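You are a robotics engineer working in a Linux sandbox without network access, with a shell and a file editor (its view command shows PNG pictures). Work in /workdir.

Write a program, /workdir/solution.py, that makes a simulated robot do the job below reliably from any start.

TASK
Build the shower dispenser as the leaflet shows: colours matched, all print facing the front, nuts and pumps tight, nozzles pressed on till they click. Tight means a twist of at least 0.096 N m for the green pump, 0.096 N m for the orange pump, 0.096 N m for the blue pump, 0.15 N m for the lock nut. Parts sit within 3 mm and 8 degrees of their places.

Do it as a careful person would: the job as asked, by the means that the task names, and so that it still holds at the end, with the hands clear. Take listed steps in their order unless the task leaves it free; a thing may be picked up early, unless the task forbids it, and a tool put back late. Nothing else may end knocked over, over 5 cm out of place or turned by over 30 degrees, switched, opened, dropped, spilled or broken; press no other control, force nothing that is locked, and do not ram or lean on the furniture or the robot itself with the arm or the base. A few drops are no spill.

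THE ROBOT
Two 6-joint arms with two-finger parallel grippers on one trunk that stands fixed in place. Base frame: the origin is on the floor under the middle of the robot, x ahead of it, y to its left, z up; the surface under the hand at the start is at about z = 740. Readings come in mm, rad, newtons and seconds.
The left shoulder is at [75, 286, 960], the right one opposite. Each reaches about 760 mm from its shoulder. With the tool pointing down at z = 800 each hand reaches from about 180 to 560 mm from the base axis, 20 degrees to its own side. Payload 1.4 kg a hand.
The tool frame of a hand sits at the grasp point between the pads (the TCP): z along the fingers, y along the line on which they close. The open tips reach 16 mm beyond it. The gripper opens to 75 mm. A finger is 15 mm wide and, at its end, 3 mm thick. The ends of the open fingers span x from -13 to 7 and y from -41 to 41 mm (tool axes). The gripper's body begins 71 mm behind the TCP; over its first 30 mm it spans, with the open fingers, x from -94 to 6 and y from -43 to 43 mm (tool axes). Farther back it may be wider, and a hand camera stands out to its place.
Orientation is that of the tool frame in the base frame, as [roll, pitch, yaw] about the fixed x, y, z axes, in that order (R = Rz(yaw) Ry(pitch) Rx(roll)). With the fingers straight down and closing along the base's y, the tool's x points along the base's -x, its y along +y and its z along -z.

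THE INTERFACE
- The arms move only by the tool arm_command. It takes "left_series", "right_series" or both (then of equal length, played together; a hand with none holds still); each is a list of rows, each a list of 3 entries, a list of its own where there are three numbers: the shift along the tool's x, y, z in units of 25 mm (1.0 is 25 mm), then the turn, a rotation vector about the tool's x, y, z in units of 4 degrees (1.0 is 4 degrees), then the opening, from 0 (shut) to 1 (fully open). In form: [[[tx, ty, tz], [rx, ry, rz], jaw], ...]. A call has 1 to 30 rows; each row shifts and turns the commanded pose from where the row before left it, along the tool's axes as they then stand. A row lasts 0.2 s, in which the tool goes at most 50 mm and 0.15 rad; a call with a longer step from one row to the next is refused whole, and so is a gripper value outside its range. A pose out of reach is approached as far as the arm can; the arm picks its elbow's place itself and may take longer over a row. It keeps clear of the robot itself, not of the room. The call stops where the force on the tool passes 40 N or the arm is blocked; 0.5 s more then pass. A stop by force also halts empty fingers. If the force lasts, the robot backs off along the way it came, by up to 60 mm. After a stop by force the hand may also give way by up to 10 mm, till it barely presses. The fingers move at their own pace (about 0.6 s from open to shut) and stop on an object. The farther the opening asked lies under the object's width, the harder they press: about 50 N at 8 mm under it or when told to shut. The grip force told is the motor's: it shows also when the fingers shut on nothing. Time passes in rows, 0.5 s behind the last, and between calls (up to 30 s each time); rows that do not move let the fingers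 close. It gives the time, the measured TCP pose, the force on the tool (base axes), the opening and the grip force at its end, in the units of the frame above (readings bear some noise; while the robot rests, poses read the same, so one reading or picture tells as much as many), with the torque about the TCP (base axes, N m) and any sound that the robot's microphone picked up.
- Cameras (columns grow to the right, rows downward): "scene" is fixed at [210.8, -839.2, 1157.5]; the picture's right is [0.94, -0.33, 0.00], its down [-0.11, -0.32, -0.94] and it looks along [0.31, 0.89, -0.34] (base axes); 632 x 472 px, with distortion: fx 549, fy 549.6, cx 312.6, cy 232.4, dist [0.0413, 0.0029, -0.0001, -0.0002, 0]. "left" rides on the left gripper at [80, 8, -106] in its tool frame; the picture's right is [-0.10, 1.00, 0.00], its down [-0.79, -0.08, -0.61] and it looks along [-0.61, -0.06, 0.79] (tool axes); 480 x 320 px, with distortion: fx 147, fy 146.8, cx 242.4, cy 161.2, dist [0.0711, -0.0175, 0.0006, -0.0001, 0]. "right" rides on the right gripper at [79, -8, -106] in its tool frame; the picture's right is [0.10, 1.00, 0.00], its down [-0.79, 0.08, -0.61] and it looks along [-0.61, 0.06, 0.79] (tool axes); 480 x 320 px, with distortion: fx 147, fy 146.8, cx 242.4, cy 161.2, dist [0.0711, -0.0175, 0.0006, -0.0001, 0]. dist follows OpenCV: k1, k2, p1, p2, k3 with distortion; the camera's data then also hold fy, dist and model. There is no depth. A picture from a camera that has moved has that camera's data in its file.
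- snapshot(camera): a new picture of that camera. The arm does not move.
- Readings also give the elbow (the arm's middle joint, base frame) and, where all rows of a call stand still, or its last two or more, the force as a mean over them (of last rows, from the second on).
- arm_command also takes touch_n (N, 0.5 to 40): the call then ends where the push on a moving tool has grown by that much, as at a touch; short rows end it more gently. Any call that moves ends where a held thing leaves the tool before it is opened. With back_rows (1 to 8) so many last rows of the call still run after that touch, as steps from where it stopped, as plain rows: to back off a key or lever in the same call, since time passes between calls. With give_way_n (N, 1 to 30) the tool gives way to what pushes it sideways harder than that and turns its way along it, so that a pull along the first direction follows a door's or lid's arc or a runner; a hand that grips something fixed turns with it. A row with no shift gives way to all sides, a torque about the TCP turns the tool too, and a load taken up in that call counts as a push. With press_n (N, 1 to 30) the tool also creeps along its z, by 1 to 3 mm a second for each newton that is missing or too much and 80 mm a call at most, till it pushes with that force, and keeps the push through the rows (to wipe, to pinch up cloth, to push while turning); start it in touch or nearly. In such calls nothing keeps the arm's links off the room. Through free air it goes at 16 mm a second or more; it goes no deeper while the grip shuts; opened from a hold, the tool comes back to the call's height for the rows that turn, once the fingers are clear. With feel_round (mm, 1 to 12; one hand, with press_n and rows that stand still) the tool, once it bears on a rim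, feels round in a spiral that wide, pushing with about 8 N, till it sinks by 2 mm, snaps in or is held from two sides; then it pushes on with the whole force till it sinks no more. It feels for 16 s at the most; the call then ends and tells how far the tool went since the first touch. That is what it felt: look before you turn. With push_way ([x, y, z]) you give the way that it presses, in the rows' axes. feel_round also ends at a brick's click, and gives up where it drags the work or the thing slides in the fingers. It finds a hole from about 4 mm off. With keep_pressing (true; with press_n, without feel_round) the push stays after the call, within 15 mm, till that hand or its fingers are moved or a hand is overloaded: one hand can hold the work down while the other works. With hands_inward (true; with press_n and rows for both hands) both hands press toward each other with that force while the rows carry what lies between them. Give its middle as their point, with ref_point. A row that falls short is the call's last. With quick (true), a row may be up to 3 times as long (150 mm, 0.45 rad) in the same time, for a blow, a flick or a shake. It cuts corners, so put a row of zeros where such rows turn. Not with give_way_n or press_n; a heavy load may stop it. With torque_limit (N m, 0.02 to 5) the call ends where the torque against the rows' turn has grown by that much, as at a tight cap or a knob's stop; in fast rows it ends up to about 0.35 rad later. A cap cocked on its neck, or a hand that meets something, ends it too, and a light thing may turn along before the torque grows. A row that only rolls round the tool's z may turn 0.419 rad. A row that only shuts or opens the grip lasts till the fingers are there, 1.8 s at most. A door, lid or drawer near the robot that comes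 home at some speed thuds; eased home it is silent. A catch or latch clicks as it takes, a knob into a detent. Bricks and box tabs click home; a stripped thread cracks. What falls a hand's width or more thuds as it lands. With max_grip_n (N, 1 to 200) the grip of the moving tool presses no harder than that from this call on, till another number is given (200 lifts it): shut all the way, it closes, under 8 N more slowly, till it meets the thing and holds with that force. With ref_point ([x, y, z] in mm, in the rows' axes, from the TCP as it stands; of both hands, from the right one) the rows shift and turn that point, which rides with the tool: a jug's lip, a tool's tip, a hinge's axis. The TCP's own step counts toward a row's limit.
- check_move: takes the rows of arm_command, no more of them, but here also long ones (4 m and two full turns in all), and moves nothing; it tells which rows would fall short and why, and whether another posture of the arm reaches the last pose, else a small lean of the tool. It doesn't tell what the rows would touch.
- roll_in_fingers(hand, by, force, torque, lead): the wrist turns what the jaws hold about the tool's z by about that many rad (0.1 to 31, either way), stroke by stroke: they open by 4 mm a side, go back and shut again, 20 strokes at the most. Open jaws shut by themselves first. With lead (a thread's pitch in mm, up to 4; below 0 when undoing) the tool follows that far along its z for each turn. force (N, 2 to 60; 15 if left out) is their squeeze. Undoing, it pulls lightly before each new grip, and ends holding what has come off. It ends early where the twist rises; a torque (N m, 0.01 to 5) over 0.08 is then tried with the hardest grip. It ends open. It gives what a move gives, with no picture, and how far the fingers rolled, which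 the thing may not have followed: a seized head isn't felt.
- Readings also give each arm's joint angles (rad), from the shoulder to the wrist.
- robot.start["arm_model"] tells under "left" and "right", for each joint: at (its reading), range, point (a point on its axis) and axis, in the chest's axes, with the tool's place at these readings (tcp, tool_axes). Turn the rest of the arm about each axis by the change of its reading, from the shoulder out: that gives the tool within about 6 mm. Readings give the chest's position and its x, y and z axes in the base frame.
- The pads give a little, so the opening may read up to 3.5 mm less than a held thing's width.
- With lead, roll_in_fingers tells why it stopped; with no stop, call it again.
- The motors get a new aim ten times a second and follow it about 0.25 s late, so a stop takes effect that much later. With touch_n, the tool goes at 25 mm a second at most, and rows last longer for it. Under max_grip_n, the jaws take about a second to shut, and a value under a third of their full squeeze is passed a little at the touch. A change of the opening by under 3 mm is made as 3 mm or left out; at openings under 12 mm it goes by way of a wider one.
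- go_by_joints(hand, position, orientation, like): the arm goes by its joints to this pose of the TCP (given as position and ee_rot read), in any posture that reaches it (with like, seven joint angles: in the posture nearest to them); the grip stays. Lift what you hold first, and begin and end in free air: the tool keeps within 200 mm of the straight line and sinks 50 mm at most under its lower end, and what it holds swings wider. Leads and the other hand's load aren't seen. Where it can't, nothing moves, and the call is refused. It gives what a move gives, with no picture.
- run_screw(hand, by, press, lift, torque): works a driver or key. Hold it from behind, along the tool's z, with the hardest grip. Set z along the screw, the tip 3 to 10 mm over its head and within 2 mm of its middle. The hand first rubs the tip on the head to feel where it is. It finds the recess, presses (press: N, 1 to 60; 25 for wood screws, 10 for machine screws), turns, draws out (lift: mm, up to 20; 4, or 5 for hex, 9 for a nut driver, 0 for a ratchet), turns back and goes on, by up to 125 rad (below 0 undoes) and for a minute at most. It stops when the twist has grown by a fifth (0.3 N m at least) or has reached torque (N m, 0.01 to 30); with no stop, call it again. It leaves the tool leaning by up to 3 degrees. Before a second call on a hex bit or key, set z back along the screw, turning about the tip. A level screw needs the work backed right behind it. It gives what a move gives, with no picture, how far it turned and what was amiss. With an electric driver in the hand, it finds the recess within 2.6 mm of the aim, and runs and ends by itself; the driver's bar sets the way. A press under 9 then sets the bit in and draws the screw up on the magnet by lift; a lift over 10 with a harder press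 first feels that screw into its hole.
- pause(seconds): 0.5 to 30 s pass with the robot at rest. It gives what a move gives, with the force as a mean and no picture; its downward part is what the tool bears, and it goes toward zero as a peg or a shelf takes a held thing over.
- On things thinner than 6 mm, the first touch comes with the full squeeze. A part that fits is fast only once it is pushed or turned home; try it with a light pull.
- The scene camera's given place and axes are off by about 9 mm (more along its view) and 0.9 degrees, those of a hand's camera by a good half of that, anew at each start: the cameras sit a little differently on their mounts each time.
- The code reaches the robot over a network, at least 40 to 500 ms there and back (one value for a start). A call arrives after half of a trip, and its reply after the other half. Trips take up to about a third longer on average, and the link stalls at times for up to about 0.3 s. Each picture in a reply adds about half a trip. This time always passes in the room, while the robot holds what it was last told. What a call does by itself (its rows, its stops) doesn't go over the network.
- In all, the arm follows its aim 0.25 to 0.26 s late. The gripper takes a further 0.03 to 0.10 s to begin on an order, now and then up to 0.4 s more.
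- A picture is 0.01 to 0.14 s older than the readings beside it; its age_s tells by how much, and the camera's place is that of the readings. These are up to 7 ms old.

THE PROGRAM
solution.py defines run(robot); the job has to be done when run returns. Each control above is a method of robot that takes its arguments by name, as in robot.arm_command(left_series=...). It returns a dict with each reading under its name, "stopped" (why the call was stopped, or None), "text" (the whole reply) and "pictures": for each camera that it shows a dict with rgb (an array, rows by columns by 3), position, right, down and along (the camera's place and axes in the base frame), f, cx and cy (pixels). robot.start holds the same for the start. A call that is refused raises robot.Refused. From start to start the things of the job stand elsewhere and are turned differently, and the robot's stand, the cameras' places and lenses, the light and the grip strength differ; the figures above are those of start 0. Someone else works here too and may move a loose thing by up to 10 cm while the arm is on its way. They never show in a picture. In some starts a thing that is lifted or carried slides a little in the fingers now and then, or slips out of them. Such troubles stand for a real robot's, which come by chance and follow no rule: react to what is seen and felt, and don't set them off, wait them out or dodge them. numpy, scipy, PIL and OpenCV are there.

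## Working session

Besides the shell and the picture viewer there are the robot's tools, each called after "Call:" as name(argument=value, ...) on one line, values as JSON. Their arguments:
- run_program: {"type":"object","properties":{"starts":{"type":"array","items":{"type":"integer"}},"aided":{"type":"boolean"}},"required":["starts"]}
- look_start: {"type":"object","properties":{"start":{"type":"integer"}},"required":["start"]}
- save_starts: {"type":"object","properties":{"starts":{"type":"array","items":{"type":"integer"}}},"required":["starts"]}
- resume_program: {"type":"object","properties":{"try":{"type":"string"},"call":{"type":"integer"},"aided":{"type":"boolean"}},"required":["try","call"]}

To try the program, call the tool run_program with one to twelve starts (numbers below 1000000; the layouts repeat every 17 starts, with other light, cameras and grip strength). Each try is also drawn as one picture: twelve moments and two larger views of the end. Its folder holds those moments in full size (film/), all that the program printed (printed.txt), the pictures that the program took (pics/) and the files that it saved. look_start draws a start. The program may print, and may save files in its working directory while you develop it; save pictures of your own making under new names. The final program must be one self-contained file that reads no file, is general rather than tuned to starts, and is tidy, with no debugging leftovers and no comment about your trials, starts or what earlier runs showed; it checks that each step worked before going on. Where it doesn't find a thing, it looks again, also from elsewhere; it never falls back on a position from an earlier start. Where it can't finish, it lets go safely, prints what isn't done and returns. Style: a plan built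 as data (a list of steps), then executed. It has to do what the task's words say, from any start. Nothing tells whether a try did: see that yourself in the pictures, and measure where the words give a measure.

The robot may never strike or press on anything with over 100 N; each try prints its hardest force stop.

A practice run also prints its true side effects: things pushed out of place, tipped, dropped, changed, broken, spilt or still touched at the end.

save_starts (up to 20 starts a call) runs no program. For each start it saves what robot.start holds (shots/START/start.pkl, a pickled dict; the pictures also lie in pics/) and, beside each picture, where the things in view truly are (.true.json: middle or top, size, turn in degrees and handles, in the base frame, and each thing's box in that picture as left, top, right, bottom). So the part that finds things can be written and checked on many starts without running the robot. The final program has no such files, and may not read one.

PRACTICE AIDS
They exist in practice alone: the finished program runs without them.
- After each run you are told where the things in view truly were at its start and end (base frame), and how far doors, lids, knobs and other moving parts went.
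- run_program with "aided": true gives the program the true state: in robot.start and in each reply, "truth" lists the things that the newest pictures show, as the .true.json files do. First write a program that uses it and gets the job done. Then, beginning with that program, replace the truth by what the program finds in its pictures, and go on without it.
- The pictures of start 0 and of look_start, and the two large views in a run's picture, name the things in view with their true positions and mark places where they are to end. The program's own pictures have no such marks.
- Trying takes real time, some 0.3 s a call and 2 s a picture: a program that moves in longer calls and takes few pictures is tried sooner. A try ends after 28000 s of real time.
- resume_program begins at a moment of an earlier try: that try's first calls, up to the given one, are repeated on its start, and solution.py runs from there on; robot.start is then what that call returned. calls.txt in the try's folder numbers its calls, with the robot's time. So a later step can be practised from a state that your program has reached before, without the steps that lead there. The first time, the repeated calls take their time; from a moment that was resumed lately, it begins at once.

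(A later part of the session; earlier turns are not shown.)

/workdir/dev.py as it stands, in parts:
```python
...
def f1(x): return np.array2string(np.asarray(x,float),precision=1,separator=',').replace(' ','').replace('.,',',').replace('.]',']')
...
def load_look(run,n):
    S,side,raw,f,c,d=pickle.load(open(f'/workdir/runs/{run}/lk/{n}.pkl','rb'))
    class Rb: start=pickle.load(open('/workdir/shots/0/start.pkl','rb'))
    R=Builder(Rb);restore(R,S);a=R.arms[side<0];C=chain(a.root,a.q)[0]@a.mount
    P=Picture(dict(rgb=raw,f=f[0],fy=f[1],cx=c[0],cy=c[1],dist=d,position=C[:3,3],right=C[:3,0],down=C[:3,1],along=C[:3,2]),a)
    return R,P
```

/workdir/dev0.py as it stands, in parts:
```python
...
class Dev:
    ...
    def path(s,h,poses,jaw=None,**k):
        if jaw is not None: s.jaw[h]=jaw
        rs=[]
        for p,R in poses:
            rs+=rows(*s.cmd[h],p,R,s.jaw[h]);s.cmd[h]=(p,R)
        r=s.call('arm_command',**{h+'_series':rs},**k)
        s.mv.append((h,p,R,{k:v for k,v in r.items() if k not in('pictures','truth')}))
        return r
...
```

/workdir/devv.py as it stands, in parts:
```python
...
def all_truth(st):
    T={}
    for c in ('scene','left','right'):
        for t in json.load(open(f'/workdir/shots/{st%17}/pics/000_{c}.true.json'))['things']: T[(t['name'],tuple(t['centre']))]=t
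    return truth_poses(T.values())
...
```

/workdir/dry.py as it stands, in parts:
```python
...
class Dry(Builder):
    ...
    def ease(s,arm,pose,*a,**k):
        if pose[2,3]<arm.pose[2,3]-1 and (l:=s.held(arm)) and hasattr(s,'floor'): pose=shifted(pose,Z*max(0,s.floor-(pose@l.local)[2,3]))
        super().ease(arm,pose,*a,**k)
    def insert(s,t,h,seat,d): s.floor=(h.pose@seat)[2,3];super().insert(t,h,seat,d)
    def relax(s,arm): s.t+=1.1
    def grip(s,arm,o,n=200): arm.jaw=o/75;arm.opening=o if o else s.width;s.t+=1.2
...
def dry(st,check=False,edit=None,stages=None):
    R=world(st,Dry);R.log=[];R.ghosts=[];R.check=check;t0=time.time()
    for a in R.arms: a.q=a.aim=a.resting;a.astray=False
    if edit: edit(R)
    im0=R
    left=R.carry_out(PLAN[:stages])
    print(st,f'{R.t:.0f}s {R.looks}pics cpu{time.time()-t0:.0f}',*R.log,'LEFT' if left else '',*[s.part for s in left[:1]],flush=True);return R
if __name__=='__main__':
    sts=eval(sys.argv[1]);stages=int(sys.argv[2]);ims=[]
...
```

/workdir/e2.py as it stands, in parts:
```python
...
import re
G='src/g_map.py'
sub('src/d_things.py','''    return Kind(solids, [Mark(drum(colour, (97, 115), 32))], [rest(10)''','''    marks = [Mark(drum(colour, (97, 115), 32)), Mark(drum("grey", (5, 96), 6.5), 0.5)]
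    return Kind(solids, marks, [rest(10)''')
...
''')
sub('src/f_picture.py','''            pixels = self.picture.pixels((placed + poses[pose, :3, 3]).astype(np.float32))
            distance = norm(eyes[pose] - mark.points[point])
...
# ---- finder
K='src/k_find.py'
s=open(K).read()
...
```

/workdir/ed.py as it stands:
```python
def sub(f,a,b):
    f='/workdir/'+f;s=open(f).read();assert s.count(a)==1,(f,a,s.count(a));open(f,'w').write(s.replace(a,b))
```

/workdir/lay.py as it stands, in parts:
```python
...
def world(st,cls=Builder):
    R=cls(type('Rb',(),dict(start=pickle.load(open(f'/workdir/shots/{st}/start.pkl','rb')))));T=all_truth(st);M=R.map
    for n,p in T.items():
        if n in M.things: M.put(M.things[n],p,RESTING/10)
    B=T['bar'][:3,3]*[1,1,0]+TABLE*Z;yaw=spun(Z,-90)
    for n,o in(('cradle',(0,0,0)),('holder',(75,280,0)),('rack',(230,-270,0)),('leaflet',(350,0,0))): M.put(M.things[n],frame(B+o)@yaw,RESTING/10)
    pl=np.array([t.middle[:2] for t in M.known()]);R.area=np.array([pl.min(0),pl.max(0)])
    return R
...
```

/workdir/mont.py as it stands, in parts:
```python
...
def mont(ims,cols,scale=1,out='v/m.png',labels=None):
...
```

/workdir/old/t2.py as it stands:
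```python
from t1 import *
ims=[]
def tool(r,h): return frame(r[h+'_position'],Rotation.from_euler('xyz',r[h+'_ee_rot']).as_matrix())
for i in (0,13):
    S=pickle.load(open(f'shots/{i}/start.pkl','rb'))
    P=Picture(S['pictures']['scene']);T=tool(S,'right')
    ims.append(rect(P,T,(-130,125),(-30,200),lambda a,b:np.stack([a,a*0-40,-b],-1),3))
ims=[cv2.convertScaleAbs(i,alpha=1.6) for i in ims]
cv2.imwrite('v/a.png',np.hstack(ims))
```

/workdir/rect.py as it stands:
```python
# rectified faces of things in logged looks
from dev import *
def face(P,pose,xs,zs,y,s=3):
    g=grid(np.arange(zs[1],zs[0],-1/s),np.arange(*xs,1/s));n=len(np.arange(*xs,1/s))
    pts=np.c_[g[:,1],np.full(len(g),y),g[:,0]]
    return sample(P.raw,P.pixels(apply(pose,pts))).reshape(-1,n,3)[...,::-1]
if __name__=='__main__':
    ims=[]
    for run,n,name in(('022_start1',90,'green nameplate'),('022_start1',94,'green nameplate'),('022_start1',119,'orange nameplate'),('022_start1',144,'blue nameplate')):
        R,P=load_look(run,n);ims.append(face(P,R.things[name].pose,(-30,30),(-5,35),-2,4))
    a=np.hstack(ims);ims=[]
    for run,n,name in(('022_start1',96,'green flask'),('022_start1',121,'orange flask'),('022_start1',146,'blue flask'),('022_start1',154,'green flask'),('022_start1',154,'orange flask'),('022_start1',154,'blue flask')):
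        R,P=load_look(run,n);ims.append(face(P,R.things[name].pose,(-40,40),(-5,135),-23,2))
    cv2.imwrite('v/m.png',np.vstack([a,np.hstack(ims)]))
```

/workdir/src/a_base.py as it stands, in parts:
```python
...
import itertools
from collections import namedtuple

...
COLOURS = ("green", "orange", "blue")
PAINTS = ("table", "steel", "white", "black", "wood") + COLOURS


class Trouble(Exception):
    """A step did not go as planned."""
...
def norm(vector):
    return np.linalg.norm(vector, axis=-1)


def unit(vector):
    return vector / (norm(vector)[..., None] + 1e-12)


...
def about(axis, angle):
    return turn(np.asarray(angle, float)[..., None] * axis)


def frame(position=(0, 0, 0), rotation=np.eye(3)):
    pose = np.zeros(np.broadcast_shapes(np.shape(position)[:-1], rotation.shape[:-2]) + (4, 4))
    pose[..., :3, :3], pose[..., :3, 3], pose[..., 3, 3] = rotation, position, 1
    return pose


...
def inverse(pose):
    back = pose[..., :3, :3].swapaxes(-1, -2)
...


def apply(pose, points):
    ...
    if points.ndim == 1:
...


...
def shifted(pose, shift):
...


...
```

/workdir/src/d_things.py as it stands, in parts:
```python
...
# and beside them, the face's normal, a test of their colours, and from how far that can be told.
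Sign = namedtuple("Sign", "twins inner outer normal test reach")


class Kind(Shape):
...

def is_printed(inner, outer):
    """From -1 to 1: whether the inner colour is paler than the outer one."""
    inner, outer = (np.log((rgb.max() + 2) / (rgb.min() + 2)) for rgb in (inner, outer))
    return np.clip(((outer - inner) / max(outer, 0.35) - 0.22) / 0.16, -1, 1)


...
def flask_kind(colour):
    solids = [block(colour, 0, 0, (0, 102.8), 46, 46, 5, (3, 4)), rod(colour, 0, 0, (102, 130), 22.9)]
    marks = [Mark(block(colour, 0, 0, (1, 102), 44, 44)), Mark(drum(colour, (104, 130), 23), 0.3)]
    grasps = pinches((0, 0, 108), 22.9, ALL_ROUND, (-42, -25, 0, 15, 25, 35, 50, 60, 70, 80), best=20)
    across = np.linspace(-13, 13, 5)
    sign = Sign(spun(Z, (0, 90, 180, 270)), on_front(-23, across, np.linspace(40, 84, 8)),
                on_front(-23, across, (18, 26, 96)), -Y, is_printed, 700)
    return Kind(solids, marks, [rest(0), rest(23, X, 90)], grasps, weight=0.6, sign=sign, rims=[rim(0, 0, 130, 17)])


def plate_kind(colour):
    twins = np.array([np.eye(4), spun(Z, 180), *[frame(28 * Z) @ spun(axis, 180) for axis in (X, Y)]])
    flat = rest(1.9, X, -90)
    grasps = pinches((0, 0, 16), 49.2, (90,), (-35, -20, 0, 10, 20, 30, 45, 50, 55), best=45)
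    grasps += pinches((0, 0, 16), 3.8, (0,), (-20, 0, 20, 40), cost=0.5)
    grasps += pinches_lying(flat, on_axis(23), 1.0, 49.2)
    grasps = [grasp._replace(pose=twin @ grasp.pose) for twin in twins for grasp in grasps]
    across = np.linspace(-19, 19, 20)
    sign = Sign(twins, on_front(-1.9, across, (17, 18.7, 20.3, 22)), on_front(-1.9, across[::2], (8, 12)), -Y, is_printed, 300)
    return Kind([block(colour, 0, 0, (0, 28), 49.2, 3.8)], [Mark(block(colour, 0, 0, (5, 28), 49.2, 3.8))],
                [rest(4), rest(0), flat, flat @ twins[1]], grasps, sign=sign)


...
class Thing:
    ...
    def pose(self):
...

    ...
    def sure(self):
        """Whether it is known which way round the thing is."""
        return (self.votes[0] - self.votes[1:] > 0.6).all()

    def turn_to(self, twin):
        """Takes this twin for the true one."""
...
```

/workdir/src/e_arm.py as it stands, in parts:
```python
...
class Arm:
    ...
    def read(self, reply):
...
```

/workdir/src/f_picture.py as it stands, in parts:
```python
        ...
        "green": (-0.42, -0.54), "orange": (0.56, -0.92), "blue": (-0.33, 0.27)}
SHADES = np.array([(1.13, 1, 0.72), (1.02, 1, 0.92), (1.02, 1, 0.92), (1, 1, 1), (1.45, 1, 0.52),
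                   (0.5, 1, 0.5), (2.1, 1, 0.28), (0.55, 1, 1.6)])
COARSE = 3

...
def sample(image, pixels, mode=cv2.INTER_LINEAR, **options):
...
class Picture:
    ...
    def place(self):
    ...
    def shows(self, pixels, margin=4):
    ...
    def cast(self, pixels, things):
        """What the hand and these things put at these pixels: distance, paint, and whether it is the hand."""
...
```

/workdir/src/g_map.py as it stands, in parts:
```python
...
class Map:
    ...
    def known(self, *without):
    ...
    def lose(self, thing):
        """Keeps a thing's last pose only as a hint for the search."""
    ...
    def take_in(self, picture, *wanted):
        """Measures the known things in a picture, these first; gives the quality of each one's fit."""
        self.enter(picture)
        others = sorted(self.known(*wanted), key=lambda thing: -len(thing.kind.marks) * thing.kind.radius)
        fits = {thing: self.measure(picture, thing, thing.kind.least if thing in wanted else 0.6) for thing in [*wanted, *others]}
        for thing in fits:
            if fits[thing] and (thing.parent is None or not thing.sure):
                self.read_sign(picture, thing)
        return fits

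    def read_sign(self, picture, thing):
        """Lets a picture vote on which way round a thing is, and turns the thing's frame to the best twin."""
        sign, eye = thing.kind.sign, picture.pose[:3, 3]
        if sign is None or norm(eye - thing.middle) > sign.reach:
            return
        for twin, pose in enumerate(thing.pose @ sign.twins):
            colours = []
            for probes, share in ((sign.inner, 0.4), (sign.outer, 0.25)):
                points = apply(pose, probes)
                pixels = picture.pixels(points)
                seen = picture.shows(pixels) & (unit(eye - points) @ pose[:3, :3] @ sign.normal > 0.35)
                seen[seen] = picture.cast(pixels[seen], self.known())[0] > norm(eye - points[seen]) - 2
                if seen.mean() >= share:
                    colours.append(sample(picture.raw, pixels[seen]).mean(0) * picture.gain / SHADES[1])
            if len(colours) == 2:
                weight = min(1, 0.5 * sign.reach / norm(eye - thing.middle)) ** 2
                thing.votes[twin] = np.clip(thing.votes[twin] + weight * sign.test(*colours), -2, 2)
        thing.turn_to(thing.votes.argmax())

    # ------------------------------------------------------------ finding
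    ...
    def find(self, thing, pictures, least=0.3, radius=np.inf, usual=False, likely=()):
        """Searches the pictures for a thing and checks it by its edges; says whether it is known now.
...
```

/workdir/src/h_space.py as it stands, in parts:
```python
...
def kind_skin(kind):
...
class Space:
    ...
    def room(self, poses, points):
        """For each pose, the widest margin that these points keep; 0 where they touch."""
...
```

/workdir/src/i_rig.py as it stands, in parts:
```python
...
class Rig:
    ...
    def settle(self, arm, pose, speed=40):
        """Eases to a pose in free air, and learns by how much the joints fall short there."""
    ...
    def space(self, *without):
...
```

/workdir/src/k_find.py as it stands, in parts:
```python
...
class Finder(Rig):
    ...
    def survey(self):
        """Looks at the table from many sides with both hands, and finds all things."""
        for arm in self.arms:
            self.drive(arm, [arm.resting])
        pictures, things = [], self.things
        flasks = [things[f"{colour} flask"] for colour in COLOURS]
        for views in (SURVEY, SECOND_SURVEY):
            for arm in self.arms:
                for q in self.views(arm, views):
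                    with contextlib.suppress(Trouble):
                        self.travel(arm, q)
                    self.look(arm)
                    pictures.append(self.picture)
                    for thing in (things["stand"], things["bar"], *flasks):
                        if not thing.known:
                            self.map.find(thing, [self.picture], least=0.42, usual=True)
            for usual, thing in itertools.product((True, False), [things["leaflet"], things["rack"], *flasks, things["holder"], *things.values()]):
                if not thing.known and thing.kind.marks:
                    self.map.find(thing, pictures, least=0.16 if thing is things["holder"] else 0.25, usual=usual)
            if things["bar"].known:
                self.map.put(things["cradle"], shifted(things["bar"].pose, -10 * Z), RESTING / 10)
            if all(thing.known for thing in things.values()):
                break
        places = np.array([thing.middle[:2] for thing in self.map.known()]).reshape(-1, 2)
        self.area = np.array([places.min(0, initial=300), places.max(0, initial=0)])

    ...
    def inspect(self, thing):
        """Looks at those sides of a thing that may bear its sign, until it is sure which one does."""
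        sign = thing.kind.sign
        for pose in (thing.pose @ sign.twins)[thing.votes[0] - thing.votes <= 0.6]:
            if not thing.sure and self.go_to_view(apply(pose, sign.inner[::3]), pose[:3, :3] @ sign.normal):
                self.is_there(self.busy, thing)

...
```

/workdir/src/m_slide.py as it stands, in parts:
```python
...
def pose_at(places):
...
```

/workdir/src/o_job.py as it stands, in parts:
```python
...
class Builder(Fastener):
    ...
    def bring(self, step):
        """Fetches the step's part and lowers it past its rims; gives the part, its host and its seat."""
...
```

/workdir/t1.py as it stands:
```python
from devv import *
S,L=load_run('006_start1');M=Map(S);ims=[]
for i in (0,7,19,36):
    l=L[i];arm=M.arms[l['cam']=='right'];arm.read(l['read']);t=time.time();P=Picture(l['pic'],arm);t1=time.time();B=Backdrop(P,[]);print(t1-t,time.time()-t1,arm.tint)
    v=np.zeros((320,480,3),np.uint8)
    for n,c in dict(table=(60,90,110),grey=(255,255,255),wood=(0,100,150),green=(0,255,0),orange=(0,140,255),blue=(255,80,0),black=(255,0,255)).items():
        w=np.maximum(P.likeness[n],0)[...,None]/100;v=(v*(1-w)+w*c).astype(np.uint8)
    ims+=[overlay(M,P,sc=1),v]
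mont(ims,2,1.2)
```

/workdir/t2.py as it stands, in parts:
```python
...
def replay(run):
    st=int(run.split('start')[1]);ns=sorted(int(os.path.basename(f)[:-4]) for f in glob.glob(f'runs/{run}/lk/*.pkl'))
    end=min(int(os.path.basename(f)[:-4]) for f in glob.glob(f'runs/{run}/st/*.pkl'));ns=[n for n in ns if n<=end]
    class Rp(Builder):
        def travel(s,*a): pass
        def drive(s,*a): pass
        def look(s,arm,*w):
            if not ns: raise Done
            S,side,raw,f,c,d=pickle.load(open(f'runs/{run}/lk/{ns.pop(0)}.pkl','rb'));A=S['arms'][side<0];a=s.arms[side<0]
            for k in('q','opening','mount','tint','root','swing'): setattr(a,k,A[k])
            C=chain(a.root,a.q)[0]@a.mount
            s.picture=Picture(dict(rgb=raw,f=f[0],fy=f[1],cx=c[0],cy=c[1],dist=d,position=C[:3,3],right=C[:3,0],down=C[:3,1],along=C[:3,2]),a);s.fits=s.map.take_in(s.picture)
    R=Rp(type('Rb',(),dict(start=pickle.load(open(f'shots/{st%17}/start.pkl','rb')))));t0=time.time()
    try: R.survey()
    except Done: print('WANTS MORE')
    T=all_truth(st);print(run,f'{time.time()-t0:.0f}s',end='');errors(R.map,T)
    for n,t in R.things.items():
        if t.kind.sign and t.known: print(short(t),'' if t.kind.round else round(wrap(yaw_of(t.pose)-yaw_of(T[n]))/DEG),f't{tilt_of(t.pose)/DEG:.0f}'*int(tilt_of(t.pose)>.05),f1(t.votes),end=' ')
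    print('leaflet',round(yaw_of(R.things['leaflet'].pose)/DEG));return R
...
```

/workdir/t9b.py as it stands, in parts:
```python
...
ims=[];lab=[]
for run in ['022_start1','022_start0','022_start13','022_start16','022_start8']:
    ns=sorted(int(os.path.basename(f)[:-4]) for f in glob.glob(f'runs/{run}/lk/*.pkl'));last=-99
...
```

```bash
cd /workdir; wc -l src/*.py | tail -1; cat > t9.py <<'E'
from t2 import *
from rect import face
ims=[];lab=[]
for run,name in (('022_start1','blue flask'),('022_start13','blue flask'),('022_start16','orange flask')):
    pics=[];old=Map.take_in
    def ti(s,p,*w): pics.append(p);return old(s,p,*w)
    Map.take_in=ti;R=replay(run);Map.take_in=old
    t=R.things[name];T=all_truth(int(run[9:]))[name];t.local=frame(t.local[:3,3],T[:3,:3]);sg=t.kind.sign
    for i,P in enumerate(pics):
        P.place();got=[]
        t.kind.sign=sg._replace(test=lambda a,b:(got.append((a,b)),0)[1]);t.votes*=0
        for k in range(4):
            got.clear();t.kind.sign=t.kind.sign._replace(twins=sg.twins[k:k+1]);tt=t.turn_to;t.turn_to=lambda k:None;R.map.read_sign(P,t);del t.turn_to
            if got and (k==0 or is_printed(*got[0])>-.5):
                print(i,k,round(norm(P.pose[:3,3]-t.middle)),f1(got[0][0]),f1(got[0][1]),round(is_printed(*got[0]),2));ims.append(face(P,t.pose@sg.twins[k],(-40,40),(-5,135),-23,1));lab.append(f'{i},{k}')
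        t.kind.sign=sg
mont(ims,12,labels=lab)
E
python3 t9.py | cut -c1-150
```

```text
  2152 total
022_start1 29s gauge [-0.08  0.06] -0.23 ssta:0.9/0 gfla:0.7/0 gnam:1.2/-0 ofla:1.1/1 onam:1.0/1 bfla:1.0/1 bnam:1.5/-0 bbar:0.7/0 gpum:1.6/0 gnoz:0.5
fnut   [0,0] snut   [0,0] gfla 0  [0,0,-0.8,-2] gnam 0  [0,0,0,0] ofla 1  [2,0,-0.8,0] onam 1  [0,0,0,0] bfla -89  [0,-1.1,-2,-0.6] bnam 0  [0,0,0,0] 
2 0 452 [140.3,128.6,102.3] [40.5,53.7,68.7] 1.0
4 0 347 [148.4,136.1,110.4] [58.6,66.1,74.6] -1.0
022_start13 32s gauge [-1.64 -0.  ] 0.13 ssta:0.6/-0 gfla:0.4/-0 gnam:0.8/0 ofla:1.5/0 onam:8.4/1 bfla:3.2/-28 bnam:1.0/0 bbar:1.6/0 gpum:2.7/0 gnoz:1
fnut   [0,0] snut   [0,0] gfla 0  [2,-1.1,0,-2] gnam 0  [0,0,0,0] ofla 0  [1,0,-0.6,-1.6] onam 1  [0,0,0,0] bfla -28  [1.3,0,0,-0.7] bnam 0  [0,0,0,0]
0 0 620 [258.8,251.7,238.2] [86.8,108.4,148.1] 1.0
5 0 442 [254.1,248.1,236.8] [125.2,138.4,166.6] 1.0
10 1 306 [98.2,130.1,186.5] [99.7,141.1,210.6] -0.48
022_start16 30s gauge [-1.09 -0.65] 0.32 ssta:1.0/0 gfla:1.4/-0 gnam:1.1/0 ofla:0.8/1 onam:1.7/1 bfla:1.2/0 bnam:2.1/0 bbar:1.1/0 gpum:1.9/0 gnoz:0.7/
fnut   [0,0] snut   [0,0] gfla 90  [0,-2,0,0] gnam 0  [0,0,0,0] ofla 1  [0.7,-2,-2,0] onam 1  [0,0,0,0] bfla 0  [2,0,0,-0.9] bnam 0  [0,0,0,0] leaflet
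2 0 426 [169.8,150.3,118.5] [136.7,82.7,42.6] 1.0
7 2 597 [107.9,78.2,56.9] [150.6,90.1,44.1] 1.0
```

View /workdir/v/m.png

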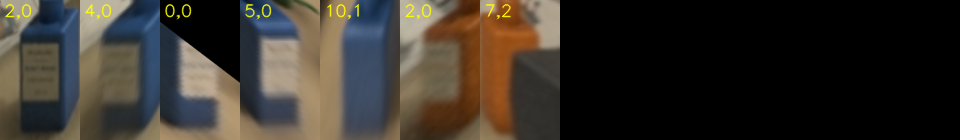

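```bash
cd /workdir; cat > e4.py <<'E'
from ed import sub
D='src/d_things.py'
sub(D,'''def is_printed(inner, outer):
    """From -1 to 1: whether the inner colour is paler than the outer one."""
    inner, outer = (np.log((rgb.max() + 2) / (rgb.min() + 2)) for rgb in (inner, outer))
    return np.clip(((outer - inner) / max(outer, 0.35) - 0.22) / 0.16, -1, 1)
''','''def is_printed(colour, share, inner, outer):
    """From -1 to 1: whether the inner probes have lost this share of the colour that the outer ones have."""
    plain, inner, outer = (np.log(rgb) - np.log(rgb).mean() for rgb in (SHADES[PAINTS.index(colour)], inner + 2, outer + 2))
    inner, outer = np.array([inner, outer]) @ plain / (plain @ plain)
    return np.clip(2.5 * (outer - inner) / max(outer, 0.4) / share - 1.25, -1, 1)
''')
sub(D,'(18, 26, 96)), -Y, is_printed, 700)','(18, 26, 96)), -Y, functools.partial(is_printed, colour, 0.9), 700)')
sub(D,'''(8, 12)), -Y, is_printed, 300)''','''(8, 12)), -Y,
                functools.partial(is_printed, colour, 0.5), 400)''')
sub(D,'self.votes[1:] > 0.6','self.votes[1:] > SURE')
sub(D,'Sign = namedtuple("Sign", "twins inner outer normal test reach")\n','Sign = namedtuple("Sign", "twins inner outer normal test reach")\nSURE = 0.8      # the lead in votes that settles it; one near, square look gives one vote\n')
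sub('src/k_find.py','thing.votes <= 0.6]','thing.votes <= SURE]')
sub('src/f_picture.py','''SHADES = np.array([(1.13, 1, 0.72), (1.02, 1, 0.92), (1.02, 1, 0.92), (1, 1, 1), (1.45, 1, 0.52),
                   (0.5, 1, 0.5), (2.1, 1, 0.28), (0.55, 1, 1.6)])
''','')
sub('src/a_base.py','''+ COLOURS
''','''+ COLOURS
SHADES = np.array([(1.13, 1, 0.72), (1.02, 1, 0.92), (1.02, 1, 0.92), (1, 1, 1), (1.45, 1, 0.52),
                   (0.5, 1, 0.5), (2.1, 1, 0.28), (0.55, 1, 1.6)])      # red, green and blue of each paint
''')
G='src/g_map.py'
s=open(G).read();a=s.index('        for twin, pose in enumerate(thing.pose @ sign.twins):');b=s.index('        thing.turn_to(thing.votes.argmax())')
s=s[:a]+'''        for twin, pose in enumerate(thing.pose @ sign.twins):
            to_eye, colours = apply(inverse(pose), eye) - sign.inner.mean(0), []
            facing = unit(to_eye) @ sign.normal
            for probes, share in ((sign.inner, 0.5), (sign.outer, 0.25)) if facing > 0.35 else ():
                points = apply(pose, probes)
                pixels = picture.pixels(points)
                seen = picture.shows(pixels)
                seen[seen] = picture.cast(pixels[seen], self.known())[0] > norm(eye - points[seen]) - 2
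                if seen.mean() >= share:
                    colours.append(sample(picture.raw, pixels[seen]).mean(0) * picture.gain / SHADES[1])
            if len(colours) == 2:
                weight = min(1, 0.6 * facing * sign.reach / norm(to_eye)) ** 2
                thing.votes[twin] = np.clip(thing.votes[twin] + weight * sign.test(*colours), -2, 2)
'''+s[b:]
s=s.replace('if fits[thing] and (thing.parent is None or not thing.sure):','if fits[thing] and thing.base is thing:')
open(G,'w').write(s)
sub('src/k_find.py','''                    pictures.append(self.picture)
                    for thing in (things["stand"], things["bar"], *flasks):
                        if not thing.known:
                            self.map.find(thing, [self.picture], least=0.42, usual=True)
''','''                    pictures.append(self.picture)
                    for thing in (things["stand"], things["bar"], *flasks):
                        if not thing.known:
                            self.map.find(thing, [self.picture], least=0.42, usual=True)
                        elif self.fits[thing] is not None:
                            fits[thing].append(self.fits[thing])
            for thing in fits:
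                if np.mean(fits[thing]) < 0.3:
                    self.map.lose(thing)
            fits.clear()
''')
sub('src/k_find.py','pictures, things = [], self.things','pictures, things, fits = [], self.things, defaultdict(list)')
sub('src/a_base.py','from collections import namedtuple','from collections import defaultdict, namedtuple')
E
PYTHONPATH=. python3 e4.py; sed -i 's/^            fits.clear()/            print({short(t):f1(np.array(v)*10) for t,v in fits.items()}) #DBG\n            fits.clear()/' src/k_find.py; sed -i 's/print({short(t):f1(np.array(v)\*10)/print({t.name[:2]:round(np.mean(v),2)/' src/k_find.py
(python3 t2.py 022_start0 022_start1 022_start8 023_start18 023_start35> v/a.txt 2>&1 &  python3 t2.py 022_start13 022_start15 022_start16 023_start52 023_start69 > v/b.txt 2>&1; wait); cat v/a.txt v/b.txt | sed 's/fnut   \[0,0\] snut   \[0,0\]//; s/np.float64//g'; sed -i '/#DBG/d' src/k_find.py
```

```text
{'gr': (0.67), 'or': (0.87), 'bl': (0.86), 'st': (0.69), 'ba': (0.9)}
022_start0 31s gauge [-0.63  0.44] 0.21 ssta:1.1/0 gfla:2.0/-0 gnam:0.4/0 ofla:0.6/-4 onam:1.8/0 bfla:1.0/-0 bnam:0.9/-0 bbar:0.4/0 gpum:0.6/0 gnoz:0.5/-0 opum:0.9/0 onoz:0.7/1 bpum:0.6/0 bnoz:0.7/-0 fnut:0.7/0 snut:0.7/0 MISSING []
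 gfla 89  [0,-1.4,0,0] gnam -180  [0,-0.2,-0.1,0] ofla -4  [0,0,-2,-0.2] onam -180  [0,-0.1,-0.1,0] bfla -1  [0.1,0,0,-1.6] bnam 0  [0,0,0,0] leaflet -96
{'st': (0.81), 'gr': (0.69), 'bl': (0.94), 'or': (0.91), 'ba': (0.9)}
022_start1 32s gauge [-0.12  0.16] -0.23 ssta:0.9/0 gfla:0.7/0 gnam:1.2/-0 ofla:1.1/1 onam:1.1/1 bfla:1.0/1 bnam:1.4/-0 bbar:0.7/0 gpum:1.4/0 gnoz:0.5/1 opum:0.8/0 onoz:0.5/1 bpum:0.9/0 bnoz:0.3/-0 fnut:2.1/0 snut:1.8/0 MISSING []
 gfla 0  [0,0,0,-2] gnam 0  [0,0,0,0] ofla 1  [1.5,0,-0.5,0] onam -179  [0,-0.1,-0,0] bfla 1  [0.9,-2,-0.3,0] bnam 0  [0,0,0,0] leaflet -93
{'bl': (0.75), 'or': (0.81), 'st': (0.78), 'gr': (0.79), 'ba': (0.87)}
022_start8 33s gauge [-0.74 -0.46] 0.09 ssta:0.2/0 gfla:1.3/1 gnam:1.0/-0 ofla:1.1/-0 onam:1.1/1 bfla:1.5/1 bnam:0.9/0 bbar:0.8/0 gpum:0.9/0 gnoz:0.9/1 opum:0.4/0 onoz:0.5/1 bpum:1.2/0 bnoz:0.3/-0 fnut:3.2/0 snut:0.9/0 MISSING []
 gfla -89  [0,0,-0.9,-0.4] gnam 180  [0,-0.1,-0.1,0] ofla 0  [0,-2,0,0] onam -179  [0,-0,-0.1,0] bfla -89  [0,0,-2,-0.9] bnam 180 t180 [0.2,0,0,-0.2] leaflet -87
Traceback (most recent call last):
  File "/workdir/t2.py", line 24, in <module>
    for run in sys.argv[1:]: replay(run)
                             ~~~~~~^^^^^
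  File "/workdir/t2.py", line 6, in replay
    end=min(int(os.path.basename(f)[:-4]) for f in glob.glob(f'runs/{run}/st/*.pkl'));ns=[n for n in ns if n<=end]
ValueError: min() iterable argument is empty
{'gr': (0.69), 'or': (0.85), 'bl': (0.15), 'st': (0.67), 'ba': (0.59)}
022_start13 33s gauge [-1.72 -0.14] 0.13 ssta:0.4/-0 gfla:0.0/-0 gnam:0.6/0 ofla:1.6/0 onam:8.0/1 bfla:0.8/0 bnam:1.2/0 bbar:1.2/0 gpum:2.6/0 gnoz:0.9/-0 opum:1.2/0 onoz:1.2/-3 bpum:1.7/0 bnoz:1.1/-0 fnut:0.5/0 snut:0.4/0 MISSING []
 gfla 0  [0.7,-0.2,0,-0.9] gnam 0  [0,0,0,0] ofla 0  [0.5,0,-0.2,-0.9] onam 1  [0,0,0,0] bfla 0  [0.2,0,0,-1.5] bnam 0  [0,0,0,0] leaflet -95
{'or': (0.84), 'st': (0.56), 'ba': (0.53), 'bl': (0.77)}
022_start15 53s gauge [-1.34 -4.02] -0.12 ssta:1.0/1 gfla:62.7/-2 gnam:1.1/0 ofla:1.9/3 onam:2.7/-10 bfla:0.3/-0 bnam:2.2/0 bbar:0.4/0 gpum:0.8/0 gnoz:0.5/-1 opum:0.8/0 onoz:0.2/-2 bpum:0.5/0 bnoz:0.3/1 fnut:2.1/0 snut:1.4/0 MISSING []
 gfla -2 t71 [0.2,-2,-0.9,0] gnam 1  [0,0,0,0] ofla 3  [0,-1.3,-0.2,-1.6] onam -10  [0,0,0,0] bfla 0  [0.7,0,-1.5,-0.3] bnam 0  [0,0,0,0] leaflet -91
{'bl': (0.77), 'st': (0.77), 'ba': (0.62), 'gr': (0.79), 'or': (0.81)}
022_start16 31s gauge [-1.09 -0.65] 0.32 ssta:1.0/0 gfla:1.4/-0 gnam:1.1/0 ofla:0.8/1 onam:1.7/1 bfla:1.2/0 bnam:2.1/0 bbar:1.1/0 gpum:1.9/0 gnoz:0.7/-0 opum:1.2/0 onoz:0.3/-1 bpum:1.5/0 bnoz:1.1/1 fnut:1.6/0 snut:0.6/0 MISSING []
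 gfla 90  [0,-1.8,0,0] gnam 0  [0,0,0,0] ofla 1  [0.1,-2,-1.5,0] onam -179  [0,-0.1,-0.1,0] bfla 0  [2,0,0,-0.4] bnam 180 t180 [0.1,0,0,-0.1] leaflet -89
Traceback (most recent call last):
  File "/workdir/t2.py", line 24, in <module>
    for run in sys.argv[1:]: replay(run)
                             ~~~~~~^^^^^
  File "/workdir/t2.py", line 6, in replay
    end=min(int(os.path.basename(f)[:-4]) for f in glob.glob(f'runs/{run}/st/*.pkl'));ns=[n for n in ns if n<=end]
ValueError: min() iterable argument is empty
```

```bash
cd /workdir; cat > e5.py <<'E'
from ed import sub
sub('src/d_things.py','functools.partial(is_printed, colour, 0.5), 400)','functools.partial(is_printed, colour, 0.5), 280)')
sub('src/g_map.py','thing.turn_to(thing.votes.argmax())','thing.turn_to(thing.votes.argmax() if thing.votes.max() > thing.votes[0] + 0.25 else 0)')
E
PYTHONPATH=. python3 e5.py; cat > t9.py <<'E'
from dev import *
import collections
out=collections.defaultdict(list)
for run in ['022_start1','022_start0','022_start13','022_start16','022_start8']:
    ns=sorted(int(os.path.basename(f)[:-4]) for f in glob.glob(f'runs/{run}/lk/*.pkl'))
    for n in ns[14:130]:
        R,P=load_look(run,n)
        for name,t in R.things.items():
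            if not t.known or not t.kind.sign or t.base is not t or norm(P.pose[:3,3]-t.middle)>(330 if 'flask' in name else 230): continue
            if 'flask' in name and run[9:] in('0','8'): continue
            t.votes[:]=0;t.turn_to=lambda k:None;R.map.read_sign(P,t)
            for k,v in enumerate(t.votes):
                if v: out[name.split()[-1],name[0] if 'nut' not in name else '',k if 'flask' not in name else min(k,1),'hand' if t.parent else 'free',run[9:]=='13' and 'plate' in name].append(v)
for k in sorted(out): print(k,len(out[k]),np.percentile(out[k],[0,10,50,90,100]))
E
python3 t9.py
```

```text
('flask', 'b', 0, 'free', False) 1 [0.57 0.57 0.57 0.57 0.57]
('flask', 'b', 0, 'hand', False) 4 [1. 1. 1. 1. 1.]
('flask', 'b', 1, 'free', False) 8 [-1.   -1.   -1.   -0.93 -0.87]
('flask', 'b', 1, 'hand', False) 15 [-1. -1. -1. -1. -1.]
('flask', 'g', 0, 'free', False) 2 [0.64 0.65 0.65 0.66 0.66]
('flask', 'g', 0, 'hand', False) 6 [1. 1. 1. 1. 1.]
('flask', 'g', 1, 'free', False) 3 [-0.68 -0.67 -0.63 -0.55 -0.53]
('flask', 'g', 1, 'hand', False) 6 [-1.   -1.   -1.   -0.89 -0.77]
('flask', 'o', 0, 'free', False) 3 [0.92 0.93 0.97 0.99 1.  ]
('flask', 'o', 0, 'hand', False) 13 [1. 1. 1. 1. 1.]
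('flask', 'o', 1, 'free', False) 6 [-1.   -0.97 -0.88 -0.53 -0.3 ]
('nameplate', 'b', 0, 'free', False) 20 [0.5  0.59 0.76 1.   1.  ]
('nameplate', 'b', 0, 'free', True) 6 [-0.16 -0.16  0.3   0.84  0.91]
('nameplate', 'b', 0, 'hand', False) 13 [1. 1. 1. 1. 1.]
('nameplate', 'b', 0, 'hand', True) 22 [1. 1. 1. 1. 1.]
('nameplate', 'b', 1, 'free', True) 2 [-0.21 -0.2  -0.17 -0.14 -0.14]
('nameplate', 'b', 2, 'free', True) 2 [0.11 0.12 0.14 0.16 0.17]
('nameplate', 'b', 3, 'free', False) 12 [-0.85 -0.68 -0.6  -0.48 -0.45]
('nameplate', 'b', 3, 'free', True) 4 [-0.81 -0.52  0.14  0.14  0.14]
('nameplate', 'b', 3, 'hand', False) 13 [-1. -1. -1. -1. -1.]
('nameplate', 'b', 3, 'hand', True) 22 [-1. -1. -1. -1. -1.]
('nameplate', 'g', 0, 'free', False) 3 [0.9  0.91 0.96 0.99 1.  ]
('nameplate', 'g', 0, 'free', True) 1 [0.95 0.95 0.95 0.95 0.95]
('nameplate', 'g', 0, 'hand', False) 66 [-1. -1.  1.  1.  1.]
('nameplate', 'g', 0, 'hand', True) 6 [1. 1. 1. 1. 1.]
('nameplate', 'g', 1, 'free', False) 1 [-0.39 -0.39 -0.39 -0.39 -0.39]
('nameplate', 'g', 2, 'free', False) 1 [-0.34 -0.34 -0.34 -0.34 -0.34]
('nameplate', 'g', 3, 'free', False) 3 [-0.89 -0.88 -0.85 -0.82 -0.81]
('nameplate', 'g', 3, 'free', True) 1 [-0.83 -0.83 -0.83 -0.83 -0.83]
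('nameplate', 'g', 3, 'hand', False) 65 [-1. -1. -1.  1.  1.]
('nameplate', 'g', 3, 'hand', True) 6 [-1. -1. -1. -1. -1.]
('nameplate', 'o', 0, 'free', False) 8 [0.24 0.24 0.28 0.87 1.  ]
('nameplate', 'o', 0, 'free', True) 28 [-1.   -1.   -1.   -0.81  0.25]
('nameplate', 'o', 0, 'hand', False) 16 [0.98 0.99 1.   1.   1.  ]
('nameplate', 'o', 0, 'hand', True) 34 [-1. -1. -1. -1. -1.]
('nameplate', 'o', 1, 'free', True) 2 [0.24 0.24 0.25 0.25 0.25]
('nameplate', 'o', 1, 'hand', True) 2 [0.56 0.56 0.57 0.57 0.57]
('nameplate', 'o', 2, 'free', True) 2 [-0.21 -0.2  -0.2  -0.2  -0.19]
('nameplate', 'o', 2, 'hand', True) 2 [-0.45 -0.45 -0.45 -0.45 -0.45]
('nameplate', 'o', 3, 'free', False) 1 [-0.89 -0.89 -0.89 -0.89 -0.89]
('nameplate', 'o', 3, 'free', True) 28 [-1.   -1.   -1.   -0.71 -0.21]
('nameplate', 'o', 3, 'hand', False) 16 [-1. -1. -1. -1. -1.]
('nameplate', 'o', 3, 'hand', True) 34 [-1. -1. -1. -1. -1.]
('nut', '', 0, 'free', False) 24 [0.05 0.12 0.37 0.57 0.87]
('nut', '', 0, 'hand', False) 24 [0.15 0.15 0.41 0.43 0.47]
```

```bash
cd /workdir; cat > e6.py <<'E'
from ed import sub
sub('dry.py',"for a in R.arms: a.q=a.aim=a.resting;a.astray=False","for a in R.arms: a.q=a.aim=a.resting\n    R.astray=False\n    for t in R.things.values(): t.votes[0]=2")
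sub('dry.py',"    def relax(s,arm)","    def settle(s,arm,pose,*a,**k): s.ease(arm,pose,*a,**k)\n    def relax(s,arm)")
E
PYTHONPATH=. python3 e6.py; cat > drop.py <<'E'
# kinematic test of taking fallen things to their seats
from dry import *
def trial(part,k,seed,st=1):
    rng=np.random.default_rng(seed);R=world(st,Dry);R.log=[];R.ghosts=[];R.astray=False
    for a in R.arms: a.q=a.aim=a.resting
    for t in R.things.values(): t.votes[0]=2
    S=R.things['stand'];S.local=pose_at(np.array([rng.uniform(405,450),rng.uniform(-60,60),FACING]))
    for stage in PLAN[1:]:
        if any(s.part==part for s in stage): step=[s for s in stage if s.part==part][0];break
        for s in stage: R.map.put(R.things[s.part],R.things[s.host].pose@s.seats[0],SEATED,R.things[s.host])
    t=R.things[part];sp=R.space(t);rest_=t.kind.rests[k] if k>=0 else t.kind.rests[0]@t.kind.sign.twins[1]
    while True:
        p=frame((rng.uniform(270,520),rng.uniform(-330,330),0),about(Z,rng.uniform(0,6.28)))@rest_
        if sp.room(shifted(p[None],2*Z),kind_skin(t.kind))[0]>=16: break
    t.local=p;t0=time.time()
    try: R.bring(step);ok=True
    except Trouble as e: ok=False;R.log.append(str(e)[:22])
    return ok,f"{p[0,3]:.0f},{p[1,3]:.0f} "+' '.join(x.split(':')[-1] for x in R.log if x!='park')+f' {time.time()-t0:.0f}s'
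if __name__=='__main__':
    for part,k in eval(sys.argv[1]):
        rs=[trial(part,k,seed) for seed in range(int(sys.argv[2]))];print(part,k,sum(r[0] for r in rs),'|',' | '.join(r[1] for r in rs),flush=True)
E
(timeout 560 python3 drop.py "[('green flask',1),('green nameplate',2),('green nameplate',3),('bar',1),('first nut',1)]" 6 > v/a.txt 2>&1 & timeout 560 python3 drop.py "[('green pump',1),('green nozzle',2),('green nozzle',1),('first nut',-1)]" 6 > v/b.txt 2>&1; wait); cat v/a.txt v/b.txt
```

```text
green flask 1 6 | 271,236 R50 R25 3s | 306,296 L25 L15 3s | 423,217 L40 L15 2s | 454,-255 R31 L25 4s | 514,-277 R41 L25 2s | 399,-141 R46 L25 3s
green nameplate 2 0 | 498,70 no grasp takes the gre 1s | 306,296 no grasp takes the gre 2s | 474,-269 no grasp takes the gre 1s | 454,-255 no grasp takes the gre 1s | 514,-277 no grasp takes the gre 1s | 399,-141 no grasp takes the gre 1s
green nameplate 3 0 | 498,70 no grasp takes the gre 1s | 306,296 no grasp takes the gre 1s | 474,-269 no grasp takes the gre 1s | 454,-255 no grasp takes the gre 1s | 514,-277 no grasp takes the gre 1s | 399,-141 no grasp takes the gre 1s
bar 1 6 | 406,287 L20 1s | 458,-145 R30 1s | 452,-206 R10 0s | 454,301 L20 1s | 395,303 L20 0s | 282,329 L10 0s
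first nut 1 6 | 280,-319 R10 L10 6s | 306,296 L25 1s | 474,-269 R30 1s | 454,-255 R10 1s | 514,-277 R45 1s | 399,-141 R10 1s
green pump 1 5 | 271,236 L33 1s | 306,296 L25 1s | 308,-44 no grasp takes the gre 0s | 454,-255 R15 1s | 514,-277 R18 1s | 399,-141 R15 1s
green nozzle 2 1 | 280,-319 R10 no grasp takes the gre 3s | 306,296 L30 0s | 474,-269 R10 no grasp takes the gre 4s | 454,-255 R30 no grasp takes the gre 4s | 514,-277 R10 no grasp takes the gre 3s | 399,-141 R45 no grasp takes the gre 3s
green nozzle 1 0 | 280,-319 no grasp takes the gre 2s | 306,296 no grasp takes the gre 2s | 474,-269 no grasp takes the gre 2s | 454,-255 no grasp takes the gre 2s | 514,-277 no grasp takes the gre 1s | 399,-141 no grasp takes the gre 2s
first nut -1 0 | 280,-319 no grasp takes the fir 2s | 306,296 no grasp takes the fir 2s | 474,-269 no grasp takes the fir 2s | 454,-255 no grasp takes the fir 2s | 514,-277 no grasp takes the fir 2s | 399,-141 no grasp takes the fir 2s
```

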